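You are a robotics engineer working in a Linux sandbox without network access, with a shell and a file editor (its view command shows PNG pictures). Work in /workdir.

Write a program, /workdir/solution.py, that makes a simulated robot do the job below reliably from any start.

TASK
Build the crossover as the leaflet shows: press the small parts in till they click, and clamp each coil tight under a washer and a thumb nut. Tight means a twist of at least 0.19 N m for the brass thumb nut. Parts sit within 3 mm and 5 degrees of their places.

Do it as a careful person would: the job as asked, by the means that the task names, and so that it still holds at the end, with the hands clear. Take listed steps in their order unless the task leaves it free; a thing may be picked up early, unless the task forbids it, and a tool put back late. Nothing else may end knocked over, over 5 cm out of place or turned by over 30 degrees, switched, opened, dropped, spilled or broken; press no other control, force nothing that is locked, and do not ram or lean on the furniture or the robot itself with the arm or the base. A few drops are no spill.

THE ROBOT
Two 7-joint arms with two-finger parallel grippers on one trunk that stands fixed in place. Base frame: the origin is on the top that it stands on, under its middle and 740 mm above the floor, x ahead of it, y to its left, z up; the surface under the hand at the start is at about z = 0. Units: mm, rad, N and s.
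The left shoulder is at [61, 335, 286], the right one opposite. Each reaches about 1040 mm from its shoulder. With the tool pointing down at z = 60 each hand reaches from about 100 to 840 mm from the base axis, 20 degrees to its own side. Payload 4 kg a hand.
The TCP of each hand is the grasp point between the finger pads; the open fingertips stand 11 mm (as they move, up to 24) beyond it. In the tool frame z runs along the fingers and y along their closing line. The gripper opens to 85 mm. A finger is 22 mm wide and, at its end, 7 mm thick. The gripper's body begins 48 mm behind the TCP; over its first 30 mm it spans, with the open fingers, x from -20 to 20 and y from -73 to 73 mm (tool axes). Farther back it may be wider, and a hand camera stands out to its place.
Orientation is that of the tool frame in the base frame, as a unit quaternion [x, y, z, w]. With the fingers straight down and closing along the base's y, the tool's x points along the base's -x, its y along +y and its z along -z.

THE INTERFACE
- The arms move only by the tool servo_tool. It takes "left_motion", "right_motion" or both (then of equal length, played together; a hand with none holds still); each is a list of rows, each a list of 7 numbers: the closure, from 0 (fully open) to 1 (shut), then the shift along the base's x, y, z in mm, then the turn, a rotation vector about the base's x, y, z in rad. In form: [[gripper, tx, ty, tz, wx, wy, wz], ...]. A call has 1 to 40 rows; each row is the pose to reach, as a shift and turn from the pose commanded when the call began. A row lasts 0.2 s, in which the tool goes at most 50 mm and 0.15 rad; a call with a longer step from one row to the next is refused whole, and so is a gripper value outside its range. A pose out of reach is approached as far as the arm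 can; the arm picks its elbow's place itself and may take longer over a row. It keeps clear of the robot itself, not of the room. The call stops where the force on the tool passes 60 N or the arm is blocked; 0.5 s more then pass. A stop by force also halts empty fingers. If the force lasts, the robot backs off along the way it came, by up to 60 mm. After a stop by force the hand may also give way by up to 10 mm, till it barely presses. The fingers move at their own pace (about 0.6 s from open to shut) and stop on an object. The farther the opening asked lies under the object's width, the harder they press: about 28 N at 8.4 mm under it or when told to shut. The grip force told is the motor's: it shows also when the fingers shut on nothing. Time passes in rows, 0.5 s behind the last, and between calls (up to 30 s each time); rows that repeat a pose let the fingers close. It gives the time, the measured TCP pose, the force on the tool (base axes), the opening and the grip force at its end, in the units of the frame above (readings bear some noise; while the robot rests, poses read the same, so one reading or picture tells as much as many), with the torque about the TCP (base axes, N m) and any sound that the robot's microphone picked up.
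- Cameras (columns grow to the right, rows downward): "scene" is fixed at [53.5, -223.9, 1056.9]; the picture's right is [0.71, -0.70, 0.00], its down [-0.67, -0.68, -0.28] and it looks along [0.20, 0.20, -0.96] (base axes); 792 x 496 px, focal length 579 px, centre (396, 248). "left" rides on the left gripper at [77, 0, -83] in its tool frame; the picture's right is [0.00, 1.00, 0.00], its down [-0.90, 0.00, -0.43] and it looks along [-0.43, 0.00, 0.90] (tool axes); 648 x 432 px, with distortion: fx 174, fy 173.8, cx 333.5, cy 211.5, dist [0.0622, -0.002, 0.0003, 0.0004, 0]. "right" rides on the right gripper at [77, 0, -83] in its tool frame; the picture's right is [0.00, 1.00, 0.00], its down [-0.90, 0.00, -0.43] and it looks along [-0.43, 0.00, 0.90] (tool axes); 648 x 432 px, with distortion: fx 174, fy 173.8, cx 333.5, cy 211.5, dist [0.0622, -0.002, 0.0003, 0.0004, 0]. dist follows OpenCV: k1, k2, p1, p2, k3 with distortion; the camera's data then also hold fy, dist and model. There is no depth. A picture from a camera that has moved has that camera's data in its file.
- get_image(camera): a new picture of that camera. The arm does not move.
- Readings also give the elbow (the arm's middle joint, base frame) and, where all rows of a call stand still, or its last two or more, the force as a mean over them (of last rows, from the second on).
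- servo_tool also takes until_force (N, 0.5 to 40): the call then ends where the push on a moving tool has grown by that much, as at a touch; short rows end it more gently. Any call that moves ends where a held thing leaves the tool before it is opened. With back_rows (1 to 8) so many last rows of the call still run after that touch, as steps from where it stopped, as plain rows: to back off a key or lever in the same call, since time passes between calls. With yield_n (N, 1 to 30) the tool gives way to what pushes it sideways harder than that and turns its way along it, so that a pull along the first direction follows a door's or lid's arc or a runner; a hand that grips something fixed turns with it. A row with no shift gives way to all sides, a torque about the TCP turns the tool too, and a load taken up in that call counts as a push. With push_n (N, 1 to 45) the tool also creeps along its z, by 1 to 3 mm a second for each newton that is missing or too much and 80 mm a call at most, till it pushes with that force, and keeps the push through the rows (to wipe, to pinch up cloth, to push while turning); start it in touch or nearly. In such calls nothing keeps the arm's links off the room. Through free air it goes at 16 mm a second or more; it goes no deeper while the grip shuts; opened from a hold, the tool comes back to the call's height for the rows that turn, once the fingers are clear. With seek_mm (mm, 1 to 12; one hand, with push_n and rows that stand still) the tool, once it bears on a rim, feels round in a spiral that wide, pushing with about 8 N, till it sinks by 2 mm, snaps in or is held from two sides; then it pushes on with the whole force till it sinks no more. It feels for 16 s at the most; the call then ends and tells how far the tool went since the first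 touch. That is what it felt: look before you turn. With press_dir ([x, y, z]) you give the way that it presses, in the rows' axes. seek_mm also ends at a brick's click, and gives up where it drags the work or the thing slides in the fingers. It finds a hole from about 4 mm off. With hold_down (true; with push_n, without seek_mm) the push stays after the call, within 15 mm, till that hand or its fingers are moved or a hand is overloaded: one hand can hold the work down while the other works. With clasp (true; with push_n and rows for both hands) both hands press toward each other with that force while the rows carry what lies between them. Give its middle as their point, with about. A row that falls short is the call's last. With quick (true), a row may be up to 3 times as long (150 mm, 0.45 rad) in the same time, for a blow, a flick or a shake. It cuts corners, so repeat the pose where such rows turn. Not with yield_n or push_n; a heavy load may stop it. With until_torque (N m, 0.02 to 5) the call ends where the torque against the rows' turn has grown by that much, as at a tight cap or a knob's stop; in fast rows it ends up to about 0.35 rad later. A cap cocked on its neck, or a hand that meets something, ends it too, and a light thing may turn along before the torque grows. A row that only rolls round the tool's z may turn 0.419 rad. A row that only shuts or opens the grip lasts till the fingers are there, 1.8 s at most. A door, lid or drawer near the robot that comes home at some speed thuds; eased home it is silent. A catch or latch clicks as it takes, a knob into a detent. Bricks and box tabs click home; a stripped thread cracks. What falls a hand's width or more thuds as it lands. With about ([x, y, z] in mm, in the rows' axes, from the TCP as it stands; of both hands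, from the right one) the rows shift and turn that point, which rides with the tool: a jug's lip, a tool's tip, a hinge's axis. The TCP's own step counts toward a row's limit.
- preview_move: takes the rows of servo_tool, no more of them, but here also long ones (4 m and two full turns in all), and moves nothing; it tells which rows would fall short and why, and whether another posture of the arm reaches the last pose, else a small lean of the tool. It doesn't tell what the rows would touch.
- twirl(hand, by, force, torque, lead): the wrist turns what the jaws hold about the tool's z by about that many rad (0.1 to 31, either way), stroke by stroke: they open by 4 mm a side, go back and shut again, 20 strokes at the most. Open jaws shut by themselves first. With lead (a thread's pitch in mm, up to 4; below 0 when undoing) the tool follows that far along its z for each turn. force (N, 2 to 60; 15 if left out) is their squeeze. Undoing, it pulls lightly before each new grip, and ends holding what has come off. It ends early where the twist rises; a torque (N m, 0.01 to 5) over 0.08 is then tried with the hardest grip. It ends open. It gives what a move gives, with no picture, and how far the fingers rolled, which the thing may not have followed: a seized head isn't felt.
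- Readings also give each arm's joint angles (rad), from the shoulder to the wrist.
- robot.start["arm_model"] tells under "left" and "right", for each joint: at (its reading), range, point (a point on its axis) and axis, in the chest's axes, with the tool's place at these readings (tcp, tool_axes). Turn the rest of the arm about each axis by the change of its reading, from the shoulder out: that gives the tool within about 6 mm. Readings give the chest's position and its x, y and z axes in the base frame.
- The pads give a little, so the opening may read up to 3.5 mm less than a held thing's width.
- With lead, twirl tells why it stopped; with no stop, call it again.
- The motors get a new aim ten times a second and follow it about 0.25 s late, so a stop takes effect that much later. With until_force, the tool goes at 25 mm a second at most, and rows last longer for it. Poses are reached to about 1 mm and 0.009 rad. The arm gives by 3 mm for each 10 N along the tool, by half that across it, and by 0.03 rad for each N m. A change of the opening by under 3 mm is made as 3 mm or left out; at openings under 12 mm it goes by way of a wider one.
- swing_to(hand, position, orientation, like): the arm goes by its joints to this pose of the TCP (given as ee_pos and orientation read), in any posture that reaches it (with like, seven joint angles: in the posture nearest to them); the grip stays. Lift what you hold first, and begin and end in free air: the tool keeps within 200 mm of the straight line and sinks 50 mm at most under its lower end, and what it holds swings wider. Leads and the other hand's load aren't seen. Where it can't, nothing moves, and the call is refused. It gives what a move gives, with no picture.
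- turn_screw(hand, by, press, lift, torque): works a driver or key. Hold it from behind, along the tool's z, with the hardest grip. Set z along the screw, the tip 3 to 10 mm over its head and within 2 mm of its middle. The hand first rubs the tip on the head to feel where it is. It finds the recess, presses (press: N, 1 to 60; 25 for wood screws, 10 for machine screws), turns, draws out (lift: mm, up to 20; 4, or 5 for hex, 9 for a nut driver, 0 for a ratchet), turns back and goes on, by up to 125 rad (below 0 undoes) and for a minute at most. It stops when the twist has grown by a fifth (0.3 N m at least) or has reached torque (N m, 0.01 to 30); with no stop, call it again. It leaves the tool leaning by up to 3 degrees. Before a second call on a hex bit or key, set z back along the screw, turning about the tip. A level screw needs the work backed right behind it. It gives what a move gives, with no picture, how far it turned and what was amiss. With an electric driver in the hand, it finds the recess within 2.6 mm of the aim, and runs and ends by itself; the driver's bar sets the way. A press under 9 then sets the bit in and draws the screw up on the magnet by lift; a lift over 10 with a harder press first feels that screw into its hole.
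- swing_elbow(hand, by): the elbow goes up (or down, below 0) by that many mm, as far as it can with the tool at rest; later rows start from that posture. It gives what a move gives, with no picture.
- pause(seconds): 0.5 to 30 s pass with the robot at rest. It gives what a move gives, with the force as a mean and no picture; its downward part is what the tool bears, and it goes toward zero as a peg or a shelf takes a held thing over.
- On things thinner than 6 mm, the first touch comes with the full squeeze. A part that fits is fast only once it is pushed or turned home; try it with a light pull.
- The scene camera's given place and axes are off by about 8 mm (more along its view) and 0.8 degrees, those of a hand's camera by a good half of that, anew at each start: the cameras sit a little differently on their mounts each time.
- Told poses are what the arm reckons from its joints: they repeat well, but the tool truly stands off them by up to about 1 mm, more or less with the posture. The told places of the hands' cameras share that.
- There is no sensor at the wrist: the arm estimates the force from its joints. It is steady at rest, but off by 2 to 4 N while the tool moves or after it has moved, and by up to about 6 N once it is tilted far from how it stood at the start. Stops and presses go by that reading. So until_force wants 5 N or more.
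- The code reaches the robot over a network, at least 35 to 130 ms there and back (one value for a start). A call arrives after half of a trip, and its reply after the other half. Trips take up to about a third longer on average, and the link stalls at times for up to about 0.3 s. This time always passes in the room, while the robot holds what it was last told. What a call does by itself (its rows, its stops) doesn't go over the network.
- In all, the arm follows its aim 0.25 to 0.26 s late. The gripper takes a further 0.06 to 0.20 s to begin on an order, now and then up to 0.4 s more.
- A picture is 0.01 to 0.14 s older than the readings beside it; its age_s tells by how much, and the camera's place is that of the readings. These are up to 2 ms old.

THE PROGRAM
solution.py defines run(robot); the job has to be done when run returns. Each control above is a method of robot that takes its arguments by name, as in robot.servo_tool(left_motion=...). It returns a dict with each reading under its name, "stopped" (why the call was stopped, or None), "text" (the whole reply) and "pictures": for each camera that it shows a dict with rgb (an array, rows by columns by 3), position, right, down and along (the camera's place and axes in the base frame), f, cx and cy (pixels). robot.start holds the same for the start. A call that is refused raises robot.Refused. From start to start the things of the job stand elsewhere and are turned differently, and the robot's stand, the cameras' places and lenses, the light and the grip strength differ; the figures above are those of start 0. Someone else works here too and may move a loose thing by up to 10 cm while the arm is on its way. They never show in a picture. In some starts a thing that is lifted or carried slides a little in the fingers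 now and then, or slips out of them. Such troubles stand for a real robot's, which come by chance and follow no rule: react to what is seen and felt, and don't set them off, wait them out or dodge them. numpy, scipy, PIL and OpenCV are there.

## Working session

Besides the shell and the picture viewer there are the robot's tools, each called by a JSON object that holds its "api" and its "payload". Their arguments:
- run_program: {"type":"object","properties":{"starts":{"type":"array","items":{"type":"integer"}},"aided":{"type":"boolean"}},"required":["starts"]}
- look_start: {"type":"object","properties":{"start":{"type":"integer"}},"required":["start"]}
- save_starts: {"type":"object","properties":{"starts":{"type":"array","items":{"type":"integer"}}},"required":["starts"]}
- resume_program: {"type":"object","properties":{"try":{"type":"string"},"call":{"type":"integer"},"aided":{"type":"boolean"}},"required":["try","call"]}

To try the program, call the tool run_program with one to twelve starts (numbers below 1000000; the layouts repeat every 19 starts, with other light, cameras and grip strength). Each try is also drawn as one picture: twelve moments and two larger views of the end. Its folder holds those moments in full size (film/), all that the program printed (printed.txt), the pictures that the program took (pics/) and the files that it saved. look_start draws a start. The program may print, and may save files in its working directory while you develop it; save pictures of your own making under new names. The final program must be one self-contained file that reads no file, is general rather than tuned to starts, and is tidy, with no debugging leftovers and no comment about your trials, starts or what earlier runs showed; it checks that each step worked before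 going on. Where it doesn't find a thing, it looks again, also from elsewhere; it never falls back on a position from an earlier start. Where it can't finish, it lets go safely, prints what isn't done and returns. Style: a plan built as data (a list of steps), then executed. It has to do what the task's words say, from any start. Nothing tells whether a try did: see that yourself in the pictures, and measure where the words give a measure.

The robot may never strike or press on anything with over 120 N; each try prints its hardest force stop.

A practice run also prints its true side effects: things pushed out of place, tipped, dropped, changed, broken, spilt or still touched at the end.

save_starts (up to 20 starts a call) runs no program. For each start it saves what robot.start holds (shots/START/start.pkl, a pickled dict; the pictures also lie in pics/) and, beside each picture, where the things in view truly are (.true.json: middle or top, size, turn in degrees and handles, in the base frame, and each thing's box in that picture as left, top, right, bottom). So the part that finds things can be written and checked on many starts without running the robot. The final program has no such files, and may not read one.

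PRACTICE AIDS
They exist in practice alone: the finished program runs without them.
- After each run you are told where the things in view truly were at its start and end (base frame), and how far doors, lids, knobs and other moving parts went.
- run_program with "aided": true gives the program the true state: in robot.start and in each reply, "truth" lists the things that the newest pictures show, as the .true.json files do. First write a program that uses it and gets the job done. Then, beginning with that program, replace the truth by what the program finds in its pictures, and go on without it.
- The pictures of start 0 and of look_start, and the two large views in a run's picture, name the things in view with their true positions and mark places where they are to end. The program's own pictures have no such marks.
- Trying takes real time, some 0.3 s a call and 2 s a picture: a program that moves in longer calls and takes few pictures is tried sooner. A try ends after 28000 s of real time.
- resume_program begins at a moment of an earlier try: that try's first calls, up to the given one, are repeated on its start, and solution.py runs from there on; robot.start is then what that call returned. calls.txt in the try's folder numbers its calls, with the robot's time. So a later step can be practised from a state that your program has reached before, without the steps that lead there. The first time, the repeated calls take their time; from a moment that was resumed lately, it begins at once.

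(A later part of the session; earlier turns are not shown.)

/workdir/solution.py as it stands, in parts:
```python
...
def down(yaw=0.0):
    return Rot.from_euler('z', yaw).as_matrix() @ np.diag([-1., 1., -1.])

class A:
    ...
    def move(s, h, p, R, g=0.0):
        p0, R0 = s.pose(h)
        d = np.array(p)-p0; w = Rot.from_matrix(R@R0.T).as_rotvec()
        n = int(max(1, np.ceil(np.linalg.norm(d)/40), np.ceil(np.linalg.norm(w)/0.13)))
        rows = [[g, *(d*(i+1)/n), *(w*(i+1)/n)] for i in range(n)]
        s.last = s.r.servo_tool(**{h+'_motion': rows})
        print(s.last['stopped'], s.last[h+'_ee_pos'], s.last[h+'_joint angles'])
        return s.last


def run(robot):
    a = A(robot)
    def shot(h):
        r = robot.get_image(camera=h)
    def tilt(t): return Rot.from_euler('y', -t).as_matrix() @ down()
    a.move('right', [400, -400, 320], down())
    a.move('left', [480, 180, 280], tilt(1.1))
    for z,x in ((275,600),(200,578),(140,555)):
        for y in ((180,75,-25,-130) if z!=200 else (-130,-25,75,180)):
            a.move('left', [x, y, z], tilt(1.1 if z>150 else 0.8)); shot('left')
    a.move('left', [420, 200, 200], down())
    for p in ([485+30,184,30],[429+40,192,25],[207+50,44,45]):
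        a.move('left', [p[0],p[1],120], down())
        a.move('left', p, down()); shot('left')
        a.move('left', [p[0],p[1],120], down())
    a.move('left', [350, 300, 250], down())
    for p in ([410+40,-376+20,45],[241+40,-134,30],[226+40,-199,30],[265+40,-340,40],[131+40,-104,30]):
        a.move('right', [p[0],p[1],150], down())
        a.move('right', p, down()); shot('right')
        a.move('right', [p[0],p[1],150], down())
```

{"api": "run_program", "payload": {"starts": [0]}}

```text
start 0: the program ran to its end; ended at 65 s after 60 calls; force stops 0; side effects: none; picture: runs/003_start0/film.png
truly, at the start (base frame, mm): large copper coil middle [207.0, 44.0, 13.0], turned 41.0 degrees; nylon clamp washer middle [429.0, 192.0, 4.0], turned -27.0 degrees; small copper coil middle [531.0, 335.0, 10.0], turned 8.0 degrees; nylon clamp washer middle [197.0, 178.0, 4.0], turned -165.0 degrees; brass thumb nut middle [485.0, 184.0, 8.0], turned 79.0 degrees; brass thumb nut middle [311.0, 302.0, 8.0], turned 37.0 degrees; red capacitor middle [482.0, -258.0, 25.0], turned -42.0 degrees; yellow capacitor middle [265.0, -360.0, 10.0], turned -149.0 degrees; blue capacitor middle [543.0, -306.0, 8.0], turned -144.0 degrees; cartridge fuse middle [226.0, -199.0, 6.0], turned -132.0 degrees; ceramic resistor middle [410.0, -376.0, 7.0], turned -151.0 degrees; ceramic resistor middle [131.0, -104.0, 7.0], turned -11.0 degrees; terminal plug middle [241.0, -134.0, 8.0], turned -97.0 degrees; terminal plug middle [416.0, -154.0, 8.0], turned 99.0 degrees; leaflet middle [640.0, 27.0, 133.0], turned -89.0 degrees; crossover board middle [390.0, 20.0, 27.0], turned -90.0 degrees
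truly, at the end (base frame, mm): large copper coil middle [207.0, 44.0, 13.0], turned 41.0 degrees; nylon clamp washer middle [429.0, 192.0, 4.0], turned -27.0 degrees; small copper coil middle [531.0, 335.0, 10.0], turned 8.0 degrees; nylon clamp washer middle [197.0, 178.0, 4.0], turned -165.0 degrees; brass thumb nut middle [485.0, 184.0, 8.0], turned 79.0 degrees; brass thumb nut middle [311.0, 302.0, 8.0], turned 37.0 degrees; red capacitor middle [482.0, -258.0, 25.0], turned -42.0 degrees; yellow capacitor middle [265.0, -360.0, 10.0], turned -149.0 degrees; blue capacitor middle [543.0, -306.0, 8.0], turned -144.0 degrees; cartridge fuse middle [226.0, -199.0, 6.0], turned -132.0 degrees; ceramic resistor middle [410.0, -376.0, 7.0], turned -151.0 degrees; ceramic resistor middle [131.0, -104.0, 7.0], turned -11.0 degrees; terminal plug middle [241.0, -134.0, 8.0], turned -97.0 degrees; terminal plug middle [416.0, -154.0, 8.0], turned 99.0 degrees; crossover board middle [390.0, 20.0, 27.0], turned -90.0 degrees; spine board middle [390.0, -436.0, 50.0], turned 0.0 degrees
.878, 1.035, 0.646]
None [578.1, 75.1, 200.5] [0.6, 0.62, -0.278, 2.164, 2.117, 0.997, 0.454]
None [578.0, 180.1, 200.4] [0.36, 0.555, -0.25, 2.374, 2.445, 0.991, 0.274]
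None [554.9, 179.5, 139.2] [0.34, 0.536, -0.223, 2.281, 2.255, 0.621, 0.48]
None [554.8, 74.7, 139.6] [0.614, 0.595, -0.182, 2.082, 1.861, 0.625, 0.7]
None [555.8, -23.5, 141.2] [0.766, 0.696, -0.213, 1.836, 1.56, 0.73, 0.932]
None [554.6, -129.5, 139.9] [0.88, 0.845, -0.269, 1.499, 1.347, 0.883, 1.148]
None [421.0, 199.4, 199.6] [-0.274, 0.424, -0.84, 1.859, 0.367, 1.012, 2.426]
None [514.3, 183.9, 121.2] [-0.12, 0.719, -0.698, 1.651, 0.534, 0.976, 2.37]
None [514.5, 183.7, 30.0] [-0.058, 0.86, -0.593, 1.724, 0.66, 0.768, 2.276]
None [516.0, 184.3, 118.5] [-0.122, 0.726, -0.703, 1.653, 0.55, 0.97, 2.367]
None [468.3, 192.3, 120.2] [-0.155, 0.641, -0.724, 1.82, 0.541, 0.885, 2.318]
None [468.9, 191.5, 25.0] [-0.066, 0.806, -0.585, 1.888, 0.695, 0.66, 2.196]
None [468.9, 192.6, 120.5] [-0.166, 0.648, -0.738, 1.813, 0.546, 0.899, 2.318]
None [256.6, 43.9, 119.8] [0.424, 0.49, -0.737, 2.084, 0.494, 0.747, 1.663]
None [257.1, 44.1, 44.4] [0.553, 0.641, -0.56, 2.164, 0.689, 0.513, 1.499]
None [257.7, 43.3, 121.2] [0.407, 0.492, -0.756, 2.082, 0.501, 0.75, 1.66]
None [350.0, 301.2, 249.3] [-0.7, 0.079, -0.836, 2.007, 0.063, 1.082, 2.979]
None [449.9, -356.0, 150.0] [-0.848, 0.782, -1.272, 1.899, 0.836, 1.134, 2.386]
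None [450.7, -356.2, 44.6] [-0.737, 0.937, -1.063, 2.002, 1.079, 0.925, 2.213]
None [449.8, -356.0, 151.1] [-0.85, 0.773, -1.276, 1.909, 0.843, 1.127, 2.377]
None [280.1, -134.6, 148.9] [-0.208, 0.534, -1.271, 2.19, 0.67, 0.897, 1.662]
None [281.8, -133.6, 30.6] [0.14, 0.731, -0.817, 2.327, 1.136, 0.569, 1.269]
None [280.5, -133.9, 150.3] [-0.209, 0.525, -1.269, 2.19, 0.663, 0.892, 1.677]
None [265.9, -199.5, 150.1] [-0.529, 0.469, -1.419, 2.323, 0.635, 0.852, 1.813]
None [266.6, -198.6, 29.0] [0.023, 0.665, -0.738, 2.485, 1.285, 0.447, 1.236]
None [266.2, -198.9, 150.4] [-0.534, 0.476, -1.436, 2.327, 0.651, 0.855, 1.792]
None [304.3, -340.7, 150.3] [-1.138, 0.649, -1.581, 2.321, 0.796, 1.004, 2.197]
None [305.3, -338.7, 40.0] [-0.766, 0.782, -1.054, 2.473, 1.304, 0.689, 1.777]
None [305.2, -340.6, 149.6] [-1.133, 0.616, -1.55, 2.32, 0.778, 0.976, 2.227]
None [170.1, -103.7, 150.7] [0.11, 0.368, -1.248, 2.302, 0.51, 0.789, 1.431]
None [172.1, -104.3, 29.4] [0.672, 0.609, -0.574, 2.473, 1.171, 0.339, 0.827]
None [170.9, -104.4, 150.4] [0.086, 0.367, -1.262, 2.309, 0.51, 0.777, 1.442]
```

```bash
cd /workdir; cat > mont.py <<'EOF'
import cv2,numpy as np,sys,glob
# usage: mont.py out cols crop(x0,y0,x1,y1|-) scale files...
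out,cols,crop,sc=sys.argv[1],int(sys.argv[2]),sys.argv[3],float(sys.argv[4])
ims=[]
for f in sys.argv[5:]:
    im=cv2.imread(f)
    if 'scene' not in f and 'film' not in f: im=cv2.rotate(im,cv2.ROTATE_180)
    if crop!='-':
        x0,y0,x1,y1=map(int,crop.split(','));im=im[y0:y1,x0:x1]
    im=cv2.resize(im,None,fx=sc,fy=sc,interpolation=cv2.INTER_CUBIC if sc>=1 else cv2.INTER_AREA)
    cv2.putText(im,f.split('/')[-1][:-4],(3,14),0,0.45,(0,255,255),1)
    ims.append(im)
H=max(i.shape[0] for i in ims);W=max(i.shape[1] for i in ims)
ims=[cv2.copyMakeBorder(i,0,H-i.shape[0],0,W-i.shape[1],0) for i in ims]
while len(ims)%cols: ims.append(np.zeros_like(ims[0]))
cv2.imwrite(out,np.vstack([np.hstack(ims[i:i+cols]) for i in range(0,len(ims),cols)]))
EOF
f=($(ls runs/003_start0/pics/*.png | grep -v 000_)); echo ${f[@]}; python3 mont.py v/a.png 2 150,150,500,400 2 ${f[@]:0:8}; python3 mont.py v/b.png 3 180,150,460,380 1.8 ${f[@]:12:8} ${f[@]:11:1}
```

```text
runs/003_start0/pics/005_left.png runs/003_start0/pics/007_left.png runs/003_start0/pics/009_left.png runs/003_start0/pics/011_left.png runs/003_start0/pics/014_left.png runs/003_start0/pics/016_left.png runs/003_start0/pics/018_left.png runs/003_start0/pics/020_left.png runs/003_start0/pics/023_left.png runs/003_start0/pics/025_left.png runs/003_start0/pics/027_left.png runs/003_start0/pics/029_left.png runs/003_start0/pics/034_left.png runs/003_start0/pics/039_left.png runs/003_start0/pics/044_left.png runs/003_start0/pics/050_right.png runs/003_start0/pics/055_right.png runs/003_start0/pics/059_right.png runs/003_start0/pics/064_right.png runs/003_start0/pics/069_right.png
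```

View /workdir/v/a.png

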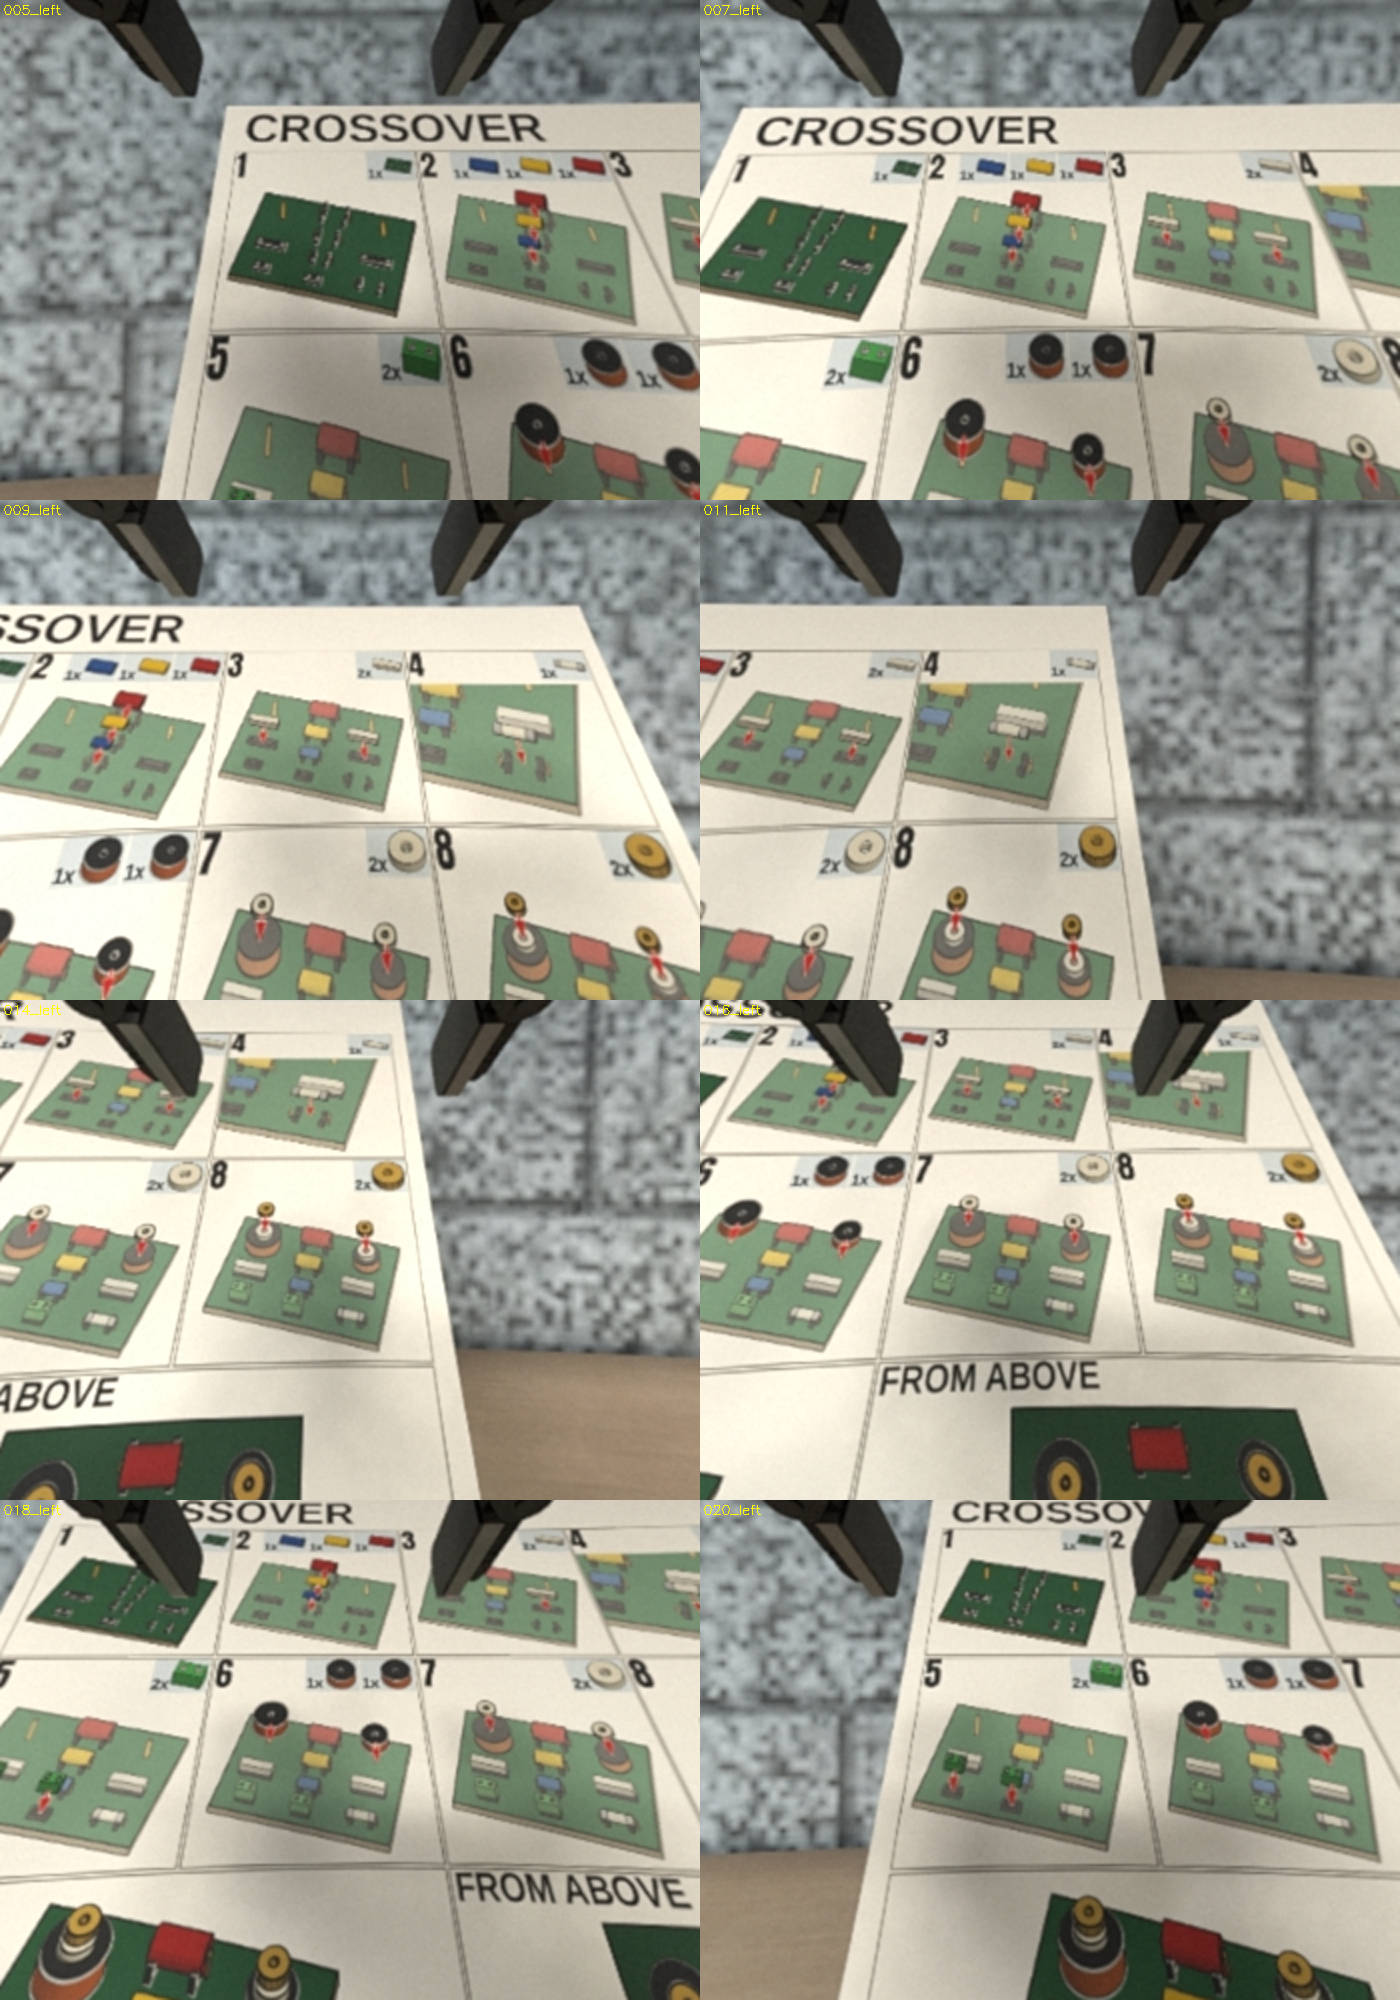

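View /workdir/v/b.png

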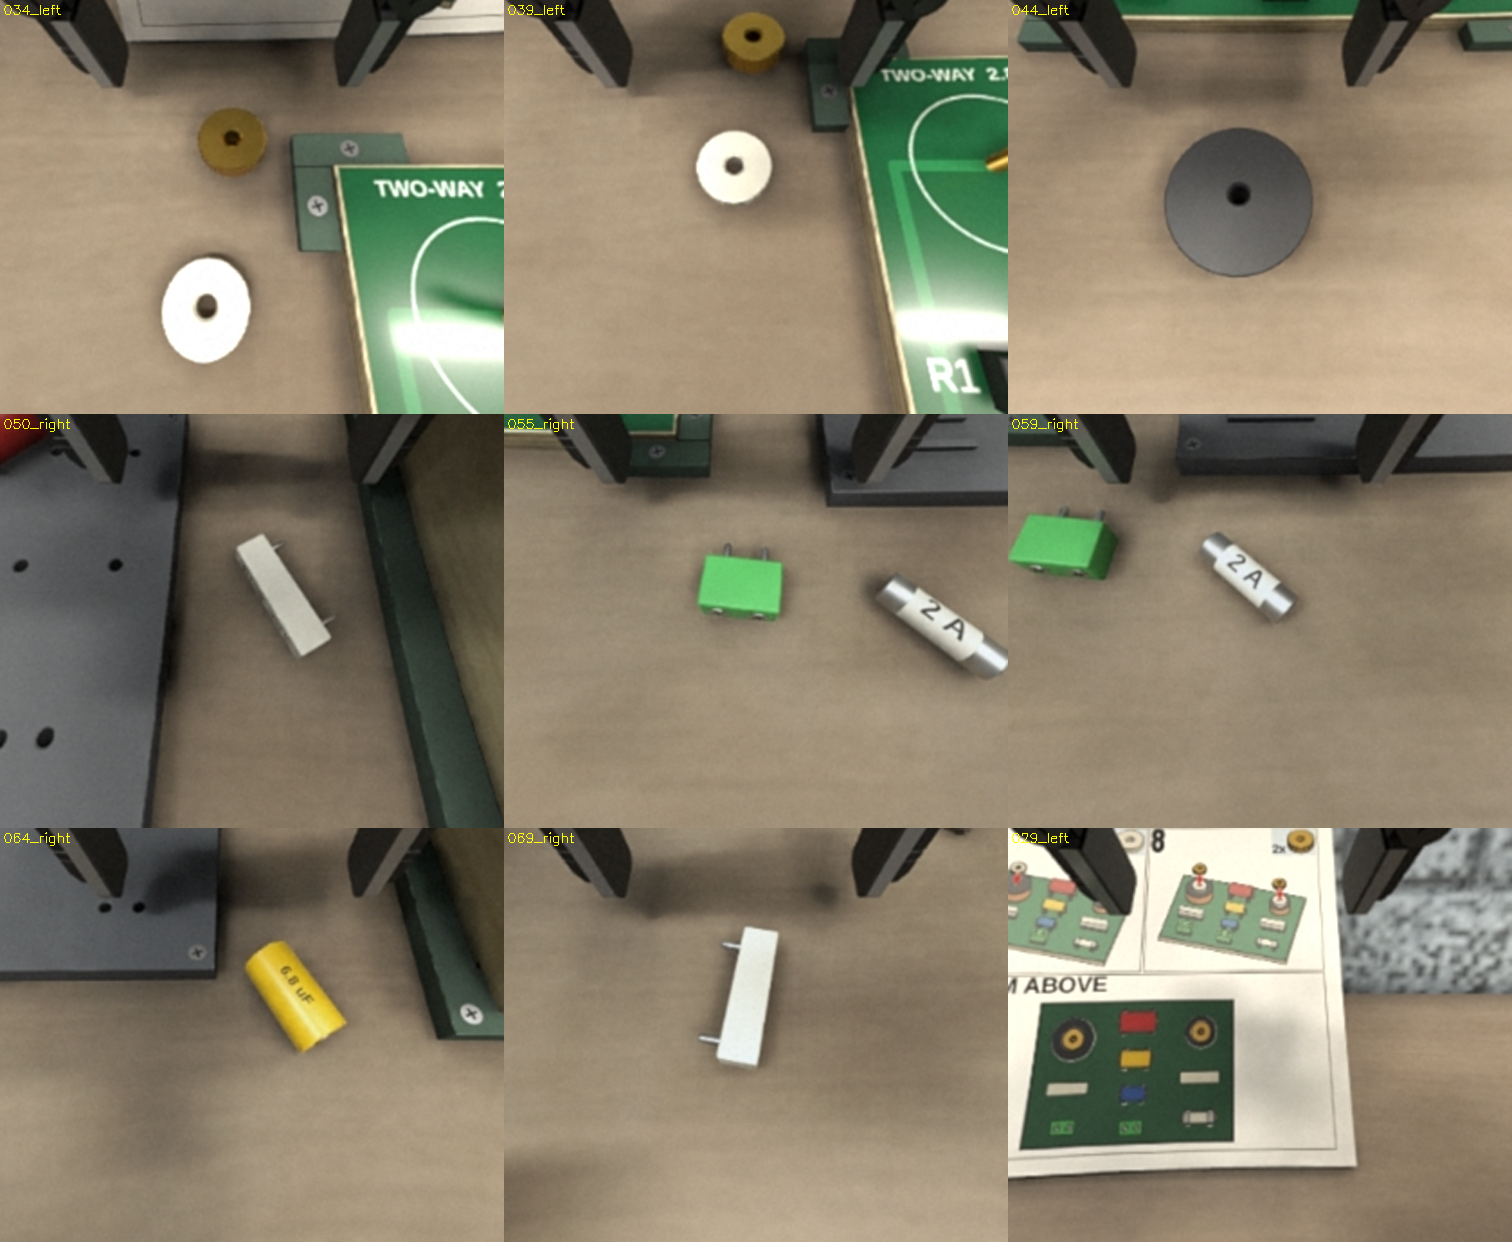

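```bash
cd /workdir; python3 - <<'EOF'
s=open('solution.py').read()
s=s[:s.index('def run(robot)')].replace("print(s.last['stopped'], s.last[h+'_ee_pos'], s.last[h+'_joint angles'])","")
s+='''
def run(robot):
    a = A(robot)
    log=[]
    def shot(h, tag=''):
        r = robot.get_image(camera=h)
        log.append((tag, h, r['pictures'][h], {k:v for k,v in a.last.items() if k not in ('pictures','truth')}))
    def ori(yaw,t=0,s=0): return Rot.from_euler('z', yaw).as_matrix() @ Rot.from_euler('x', s).as_matrix() @ Rot.from_euler('y', -t).as_matrix() @ down()
    def sv(h, rows, **k):
        a.last = robot.servo_tool(**{h+'_motion': rows}, **k); return a.last
    a.move('right', [400, -400, 320], down())
    h='left'
    for p,R in (([420,20,110],ori(0)),([430,70,70],ori(0)),([430,-30,70],ori(0)),([470,20,70],ori(0)),([390,20,75],ori(0,0.5)),([350,80,45],ori(0,0.45)),([350,-40,45],ori(0,0.45)),
                ([390,20,110],ori(0,-0.4)),([390,-20,90],ori(-0.8)),([390,-20,90],ori(-1.57)),([390,20,75],ori(-1.57,0.6)),([350,20,100],ori(-2.4)),([350,20,90],ori(-3.14)),([390,20,110],ori(-1.0)),([390,60,90],ori(0.8)),([390,60,90],ori(1.4))):
        a.move(h,p,R); shot(h,'board'); print(p, a.last['stopped'], a.last[h+'_ee_pos'], a.last[h+'_joint angles'])
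    a.move(h,[300,200,120],ori(0)); a.move(h,[280,200,50],ori(0))
    for g in (0,0.1,0.2,0.3,0.4,0.5,0.6,0.7,0.8,0.9,1.0):
        r=sv(h,[[g,0,0,0,0,0,0]]); w=r[h+'_grip_width']; 
        a.move(h,[280,200,35],ori(0),g)
        f0=a.last[h+'_contact_force']
        if g in (0,0.4,0.7,1.0): shot(h,'fingers')
        r=sv(h,[[g,0,0,-2*(i+1),0,0,0] for i in range(15)],until_force=6)
        print(g,w,r[h+'_grip_width'],r[h+'_grasp_force'],r['stopped'],r[h+'_ee_pos'],f0,r[h+'_contact_force'],r['time'])
        if g==0.5: print(r['text'])
    a.move(h,[280,200,50],ori(0),1)
    print('small steps')
    for d in ([0.5,0,0],[0.5,0,0],[0.5,0,0],[-0.5,0,0],[-0.5,0,0],[-0.5,0,0],[0,0.5,0],[0,0.5,0],[0,-0.5,0],[0,-0.5,0],[0,0,0],[0,0,-5],[0,0,-5],[0,0,5],[0,0,5]):
        r=sv(h,[[1,*d,0,0,0]]); print(d,r[h+'_ee_pos'],r[h+'_orientation'],r[h+'_contact_force'])
    r=robot.pause(seconds=1); print(r['text'])
    r=robot.preview_move(left_motion=[[0,-200,-150,-30,0,0,0]]); print(r)
    r=robot.preview_move(left_motion=[[0,-130,130,-30,0,0,0]]); print(r)
    r=robot.preview_move(left_motion=[[0,0,0,0,0,0,2.5]]); print(r)
    r=robot.preview_move(left_motion=[[0,0,0,50,0,0,0]]); print(r)
    a.move(h,[300,300,250],ori(0),0)
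    for c in ('scene',): robot.get_image(camera=c)
    pickle.dump(log,open('log.pkl','wb'))
'''
open('solution.py','w').write(s)
EOF
```

```text
(no output)
```

{"api": "run_program", "payload": {"starts": [0]}}

```text
start 0: the program ran to its end; ended at 97 s after 95 calls; force stops 0; side effects: none; picture: runs/004_start0/film.png
truly, at the start (base frame, mm): large copper coil middle [207.0, 44.0, 13.0], turned 41.0 degrees; nylon clamp washer middle [429.0, 192.0, 4.0], turned -27.0 degrees; small copper coil middle [531.0, 335.0, 10.0], turned 8.0 degrees; nylon clamp washer middle [197.0, 178.0, 4.0], turned -165.0 degrees; brass thumb nut middle [485.0, 184.0, 8.0], turned 79.0 degrees; brass thumb nut middle [311.0, 302.0, 8.0], turned 37.0 degrees; red capacitor middle [482.0, -258.0, 25.0], turned -42.0 degrees; yellow capacitor middle [265.0, -360.0, 10.0], turned -149.0 degrees; blue capacitor middle [543.0, -306.0, 8.0], turned -144.0 degrees; cartridge fuse middle [226.0, -199.0, 6.0], turned -132.0 degrees; ceramic resistor middle [410.0, -376.0, 7.0], turned -151.0 degrees; ceramic resistor middle [131.0, -104.0, 7.0], turned -11.0 degrees; terminal plug middle [241.0, -134.0, 8.0], turned -97.0 degrees; terminal plug middle [416.0, -154.0, 8.0], turned 99.0 degrees; leaflet middle [640.0, 27.0, 133.0], turned -89.0 degrees; crossover board middle [390.0, 20.0, 27.0], turned -90.0 degrees
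truly, at the end (base frame, mm): large copper coil middle [207.0, 44.0, 13.0], turned 41.0 degrees; nylon clamp washer middle [429.0, 192.0, 4.0], turned -27.0 degrees; small copper coil middle [531.0, 335.0, 10.0], turned 8.0 degrees; nylon clamp washer middle [197.0, 178.0, 4.0], turned -165.0 degrees; brass thumb nut middle [485.0, 184.0, 8.0], turned 79.0 degrees; brass thumb nut middle [311.0, 302.0, 8.0], turned 37.0 degrees; red capacitor middle [482.0, -258.0, 25.0], turned -42.0 degrees; yellow capacitor middle [265.0, -360.0, 10.0], turned -149.0 degrees; blue capacitor middle [543.0, -306.0, 8.0], turned -144.0 degrees; cartridge fuse middle [226.0, -199.0, 6.0], turned -132.0 degrees; ceramic resistor middle [410.0, -376.0, 7.0], turned -151.0 degrees; ceramic resistor middle [131.0, -104.0, 7.0], turned -11.0 degrees; terminal plug middle [241.0, -134.0, 8.0], turned -97.0 degrees; terminal plug middle [416.0, -154.0, 8.0], turned 99.0 degrees; spine board middle [390.0, -436.0, 50.0], turned 0.0 degrees; end board middle [390.0, -472.0, 50.0], turned 0.0 degrees
3, 2.5, 1.3]
[0.5, 0, 0] [281.5, 200.3, 49.5] [0.004, 1.0, 0.0, 0.0] [0.2, 2.7, 1.4]
[0.5, 0, 0] [282.3, 199.6, 49.3] [0.004, 1.0, 0.0, 0.0] [0.1, 2.5, 2.0]
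[-0.5, 0, 0] [282.2, 199.7, 49.3] [0.004, 1.0, 0.0, 0.0] [0.1, 2.5, 2.1]
[-0.5, 0, 0] [281.5, 200.3, 49.5] [0.004, 1.0, 0.0, 0.0] [-0.2, 1.3, 1.7]
[-0.5, 0, 0] [280.7, 199.5, 49.4] [0.004, 1.0, 0.0, 0.0] [0.6, 1.9, 1.4]
[0, 0.5, 0] [280.7, 200.9, 49.4] [0.004, 1.0, 0.0, 0.0] [0.1, 1.2, 2.6]
[0, 0.5, 0] [280.8, 200.2, 49.4] [0.004, 1.0, 0.0, 0.0] [-0.7, 0.8, 2.3]
[0, -0.5, 0] [280.8, 200.3, 49.4] [0.004, 1.0, 0.0, 0.0] [-0.7, 0.8, 2.2]
[0, -0.5, 0] [280.8, 200.2, 49.4] [0.004, 1.0, 0.0, 0.0] [-0.7, 0.9, 2.3]
[0, 0, 0] [280.8, 200.3, 49.4] [0.004, 1.0, 0.0, 0.0] [-0.7, 0.8, 2.4]
[0, 0, -5] [280.9, 200.1, 45.3] [0.004, 1.0, 0.0, 0.0] [-1.4, -0.5, 1.8]
[0, 0, -5] [280.6, 199.6, 39.6] [0.004, 1.0, 0.0, 0.0] [-0.2, 0.8, 1.4]
[0, 0, 5] [280.1, 199.8, 44.7] [0.004, 1.0, 0.0, 0.0] [0.0, 1.1, 0.7]
[0, 0, 5] [280.7, 199.9, 50.1] [0.003, 1.0, 0.0, 0.0] [-0.7, 0.7, 1.2]
time: 95.1
left_ee_pos: [280.6, 199.8, 50.0]
left_orientation: [0.003, 1.0, 0.0, 0.0]
left_contact_force: [-0.9, 0.6, 1.3]
left_mean force: [-0.88, 0.74, 1.17]
left_wrist_torque: [-0.03, -0.1, -0.05]
left_grip_width: 0.0
left_grasp_force: 20.3
left_joint angles: [-0.316, 1.295, -1.63, 2.429, 1.346, 1.401, 1.047]
left_elbow: [439.0, 467.1, 406.0]
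right_ee_pos: [399.5, -400.1, 319.8]
right_orientation: [-0.001, 1.0, 0.0, 0.001]
right_contact_force: [-0.5, 1.9, -1.2]
right_mean force: [-0.47, 1.88, -1.25]
right_wrist_torque: [-0.16, -0.17, -0.06]
right_grip_width: 85.1
right_grasp_force: 0.1
right_joint angles: [-1.243, 0.576, -1.656, 1.688, 0.574, 1.517, 2.679]
right_elbow: [121.1, -545.9, 641.9]
chest position: [-0.0, 0.3, 285.6]
chest axes: [[1.0, 0.0, 0.0], [0.0, 1.0, 0.0], [0.0, 0.0, 1.0]]
{'stopped': None, 'text': 'every row is in reach', 'every row is in reach': '', 'pictures': {}}
{'stopped': None, 'text': 'left hand would fall short: row 1 (row 1: joint 4 at its end (1 is at the shoulder); short by 151.0 mm and 0.0 rad; no clear posture reaches the last pose from here)', 'left hand would fall short': 'row 1 (row 1: joint 4 at its end (1 is at the shoulder); short by 151.0 mm and 0.0 rad; no clear posture reaches the last pose from here)', 'pictures': {}}
{'stopped': None, 'text': 'every row is in reach', 'every row is in reach': '', 'pictures': {}}
{'stopped': None, 'text': 'every row is in reach', 'every row is in reach': '', 'pictures': {}}
```

```bash
cd /workdir; head -62 runs/004_start0/printed.txt; ls runs/004_start0 runs/004_start0/pics | tr '\n' ' '; f=($(ls runs/004_start0/pics/*.png | grep -v 000_)); python3 mont.py v/a.png 2 100,130,550,432 1.7 ${f[@]:4:4} ${f[@]:10:1} ${f[@]:12:1}
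```

```text
[420, 20, 110] None [419.4, 20.0, 109.5] [0.429, 0.663, -0.436, 1.681, 0.346, 0.876, 2.129]
[430, 70, 70] None [430.3, 70.1, 70.7] [0.332, 0.693, -0.419, 1.796, 0.396, 0.738, 2.187]
[430, -30, 70] None [430.5, -30.5, 70.1] [0.538, 0.794, -0.391, 1.559, 0.367, 0.864, 2.079]
[470, 20, 70] None [469.6, 20.6, 70.2] [0.4, 0.789, -0.407, 1.576, 0.379, 0.852, 2.19]
[390, 20, 75] None [390.8, 20.0, 75.1] [1.375, 0.625, 0.468, 2.15, 0.805, 0.216, 1.342]
[350, 80, 45] None [349.6, 79.9, 45.0] [1.567, 0.717, 0.766, 2.389, 0.866, -0.122, 1.267]
[350, -40, 45] None [350.0, -39.7, 44.9] [1.37, 0.707, 0.286, 2.014, 0.71, 0.347, 1.318]
[390, 20, 110] None [389.7, 19.3, 110.1] [0.332, 0.84, -0.492, 1.431, 0.105, 1.239, 2.36]
[390, -20, 90] None [389.8, -20.9, 89.7] [0.464, 0.742, -0.562, 1.667, 0.48, 0.88, 2.723]
[390, -20, 90] None [390.8, -18.4, 89.8] [0.173, 1.038, -1.21, 1.665, 1.033, 1.211, 3.065]
[390, 20, 75] None [389.1, 19.8, 75.0] [-0.375, 1.161, -1.292, 2.136, 1.44, 0.534, 2.998]
[350, 20, 100] None [383.9, 20.2, 78.9] [-0.321, 1.566, -1.751, 2.084, 1.552, 1.216, 3.06]
[350, 20, 90] None [383.9, 19.9, 77.9] [-0.286, 1.684, -1.869, 2.08, 1.597, 1.377, 3.067]
[390, 20, 110] None [389.7, 20.0, 110.8] [0.054, 1.356, -1.719, 1.749, 1.339, 1.677, 2.313]
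[390, 60, 90] None [390.1, 60.7, 89.9] [-0.072, 1.239, -1.55, 1.862, 1.26, 1.45, 0.571]
[390, 60, 90] None [390.4, 59.7, 89.6] [-0.058, 1.171, -1.468, 1.847, 1.203, 1.375, 0.012]
0 85.1 85.1 0.2 stopped in row 9 (left hand): the force on the tool changed by as much as was asked; the commanded pose now lies on the row's line, as far along as the tool got [281.2, 199.7, 19.6] [-1.3, 1.0, 2.7] [-0.2, 1.8, 4.4] 37.5
0.1 77.5 76.4 0.1 stopped in row 12 (left hand): the force on the tool changed by as much as was asked; the commanded pose now lies on the row's line, as far along as the tool got [279.0, 202.1, 14.6] [-0.5, 0.4, 0.8] [0.1, 1.7, 2.5] 42.4
0.2 69.2 59.1 1.6 stopped in row 11 (left hand): the force on the tool changed by as much as was asked; the commanded pose now lies on the row's line, as far along as the tool got [279.8, 200.2, 18.9] [-1.0, 1.7, 2.3] [-0.5, 0.1, 10.7] 47.0
0.3 60.5 59.6 0.1 stopped in row 9 (left hand): the force on the tool changed by as much as was asked; the commanded pose now lies on the row's line, as far along as the tool got [280.1, 200.6, 19.0] [-1.3, 0.5, 0.4] [1.0, 0.9, 1.3] 52.0
0.4 51.3 50.8 0.1 stopped in row 8 (left hand): the force on the tool changed by as much as was asked; the commanded pose now lies on the row's line, as far along as the tool got [279.2, 201.3, 20.7] [-0.2, 0.1, 0.8] [-0.6, 1.7, 3.7] 56.3
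0.5 42.8 42.8 0.0 stopped in row 9 (left hand): the force on the tool changed by as much as was asked; the commanded pose now lies on the row's line, as far along as the tool got [279.8, 200.8, 22.1] [1.2, 0.5, 1.8] [-0.7, 0.6, 3.8] 60.5
time: 60.5
left_ee_pos: [279.8, 200.8, 22.1]
left_orientation: [0.002, 1.0, 0.0, -0.001]
left_contact_force: [-0.7, 0.6, 3.8]
left_wrist_torque: [0.03, -0.14, -0.15]
left_grip_width: 42.8
left_grasp_force: 0.0
left_joint angles: [-0.297, 1.389, -1.576, 2.45, 1.449, 1.433, 1.0]
left_elbow: [450.9, 462.0, 368.0]
right_ee_pos: [399.5, -400.1, 319.8]
right_orientation: [-0.001, 1.0, 0.0, 0.001]
right_contact_force: [-0.4, 1.9, -1.1]
right_wrist_torque: [-0.15, -0.16, -0.06]
right_grip_width: 85.1
right_grasp_force: 0.0
right_joint angles: [-1.243, 0.576, -1.656, 1.688, 0.574, 1.517, 2.679]
right_elbow: [121.1, -545.9, 641.9]
left joints allow a turn about the tool's z of: [2.094, -4.189]
chest position: [-0.0, 0.3, 285.6]
chest axes: [[1.0, 0.0, 0.0], [0.0, 1.0, 0.0], [0.0, 0.0, 1.0]]
stopped in row 9 (left hand): the force on the tool changed by as much as was asked; the commanded pose now lies on the row's line, as far along as the tool got
0.6 33.6 33.6 0.0 stopped in row 8 (left hand): the force on the tool changed by as much as was asked; the commanded pose now lies on the row's line, as far along as the tool got [280.6, 199.3, 23.2] [0.3, 0.3, 2.3] [0.8, 0.2, 1.8] 64.5
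0.7 26.0 25.5 0.0 stopped in row 7 (left hand): the force on the tool changed by as much as was asked; the commanded pose now lies on the row's line, as far along as the tool got [279.5, 200.5, 23.9] [-0.4, 1.1, 0.0] [-0.9, 1.9, 0.9] 68.4
0.8 16.8 16.8 0.1 stopped in row 8 (left hand): the force on the tool changed by as much as was asked; the commanded pose now lies on the row's line, as far along as the tool got [280.0, 199.8, 24.2] [-1.1, -0.5, 1.5] [0.0, 1.4, 2.6] 72.5
0.9 9.2 9.2 0.0 stopped in row 7 (left hand): the force on the tool changed by as much as was asked; the commanded pose now lies on the row's line, as far along as the tool got [280.3, 200.4, 24.2] [-0.7, 1.3, 0.8] [0.7, 1.3, 2.0] 76.5
1.0 0.0 0.0 19.9 stopped in row 8 (left hand): the force on the tool changed by as much as was asked; the commanded pose now lies on the row's line, as far along as the tool got [278.9, 200.2, 23.9] [-0.3, -0.9, 0.8] [0.9, 1.5, 3.8] 80.5
small steps
[0.5, 0, 0] [281.0, 199.5, 49.6] [0.004, 1.0, 0.0, 0.0] [-0.3, 2.5, 1.3]
[0.5, 0, 0] [281.5, 200.3, 49.5] [0.004, 1.0, 0.0, 0.0] [0.2, 2.7, 1.4]
[0.5, 0, 0] [282.3, 199.6, 49.3] [0.004, 1.0, 0.0, 0.0] [0.1, 2.5, 2.0]
[-0.5, 0, 0] [282.2, 199.7, 49.3] [0.004, 1.0, 0.0, 0.0] [0.1, 2.5, 2.1]
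[-0.5, 0, 0] [281.5, 200.3, 49.5] [0.004, 1.0, 0.0, 0.0] [-0.2, 1.3, 1.7]
[-0.5, 0, 0] [280.7, 199.5, 49.4] [0.004, 1.0, 0.0, 0.0] [0.6, 1.9, 1.4]
[0, 0.5, 0] [280.7, 200.9, 49.4] [0.004, 1.0, 0.0, 0.0] [0.1, 1.2, 2.6]
[0, 0.5, 0] [280.8, 200.2, 49.4] [0.004, 1.0, 0.0, 0.0] [-0.7, 0.8, 2.3]
[0, -0.5, 0] [280.8, 200.3, 49.4] [0.004, 1.0, 0.0, 0.0] [-0.7, 0.8, 2.2]
[0, -0.5, 0] [280.8, 200.2, 49.4] [0.004, 1.0, 0.0, 0.0] [-0.7, 0.9, 2.3]
[0, 0, 0] [280.8, 200.3, 49.4] [0.004, 1.0, 0.0, 0.0] [-0.7, 0.8, 2.4]
[0, 0, -5] [280.9, 200.1, 45.3] [0.004, 1.0, 0.0, 0.0] [-1.4, -0.5, 1.8]
[0, 0, -5] [280.6, 199.6, 39.6] [0.004, 1.0, 0.0, 0.0] [-0.2, 0.8, 1.4]
runs/004_start0: calls.txt film film.png log.pkl pics printed.txt solution.py  runs/004_start0/pics: 000_left.json 000_left.png 000_right.json 000_right.png 000_scene.json 000_scene.png 003_left.json 003_left.png 005_left.json 005_left.png 008_left.json 008_left.png 010_left.json 010_left.png 012_left.json 012_left.png 014_left.json 014_left.png 017_left.json 017_left.png 019_left.json 019_left.png 021_left.json 021_left.png 024_left.json 024_left.png 026_left.json 026_left.png 028_left.json 028_left.png 030_left.json 030_left.png 033_left.json 033_left.png 035_left.json 035_left.png 038_left.json 038_left.png 044_left.json 044_left.png 060_left.json 060_left.png 072_left.json 072_left.png 084_left.json 084_left.png 111_scene.json 111_scene.png 
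```

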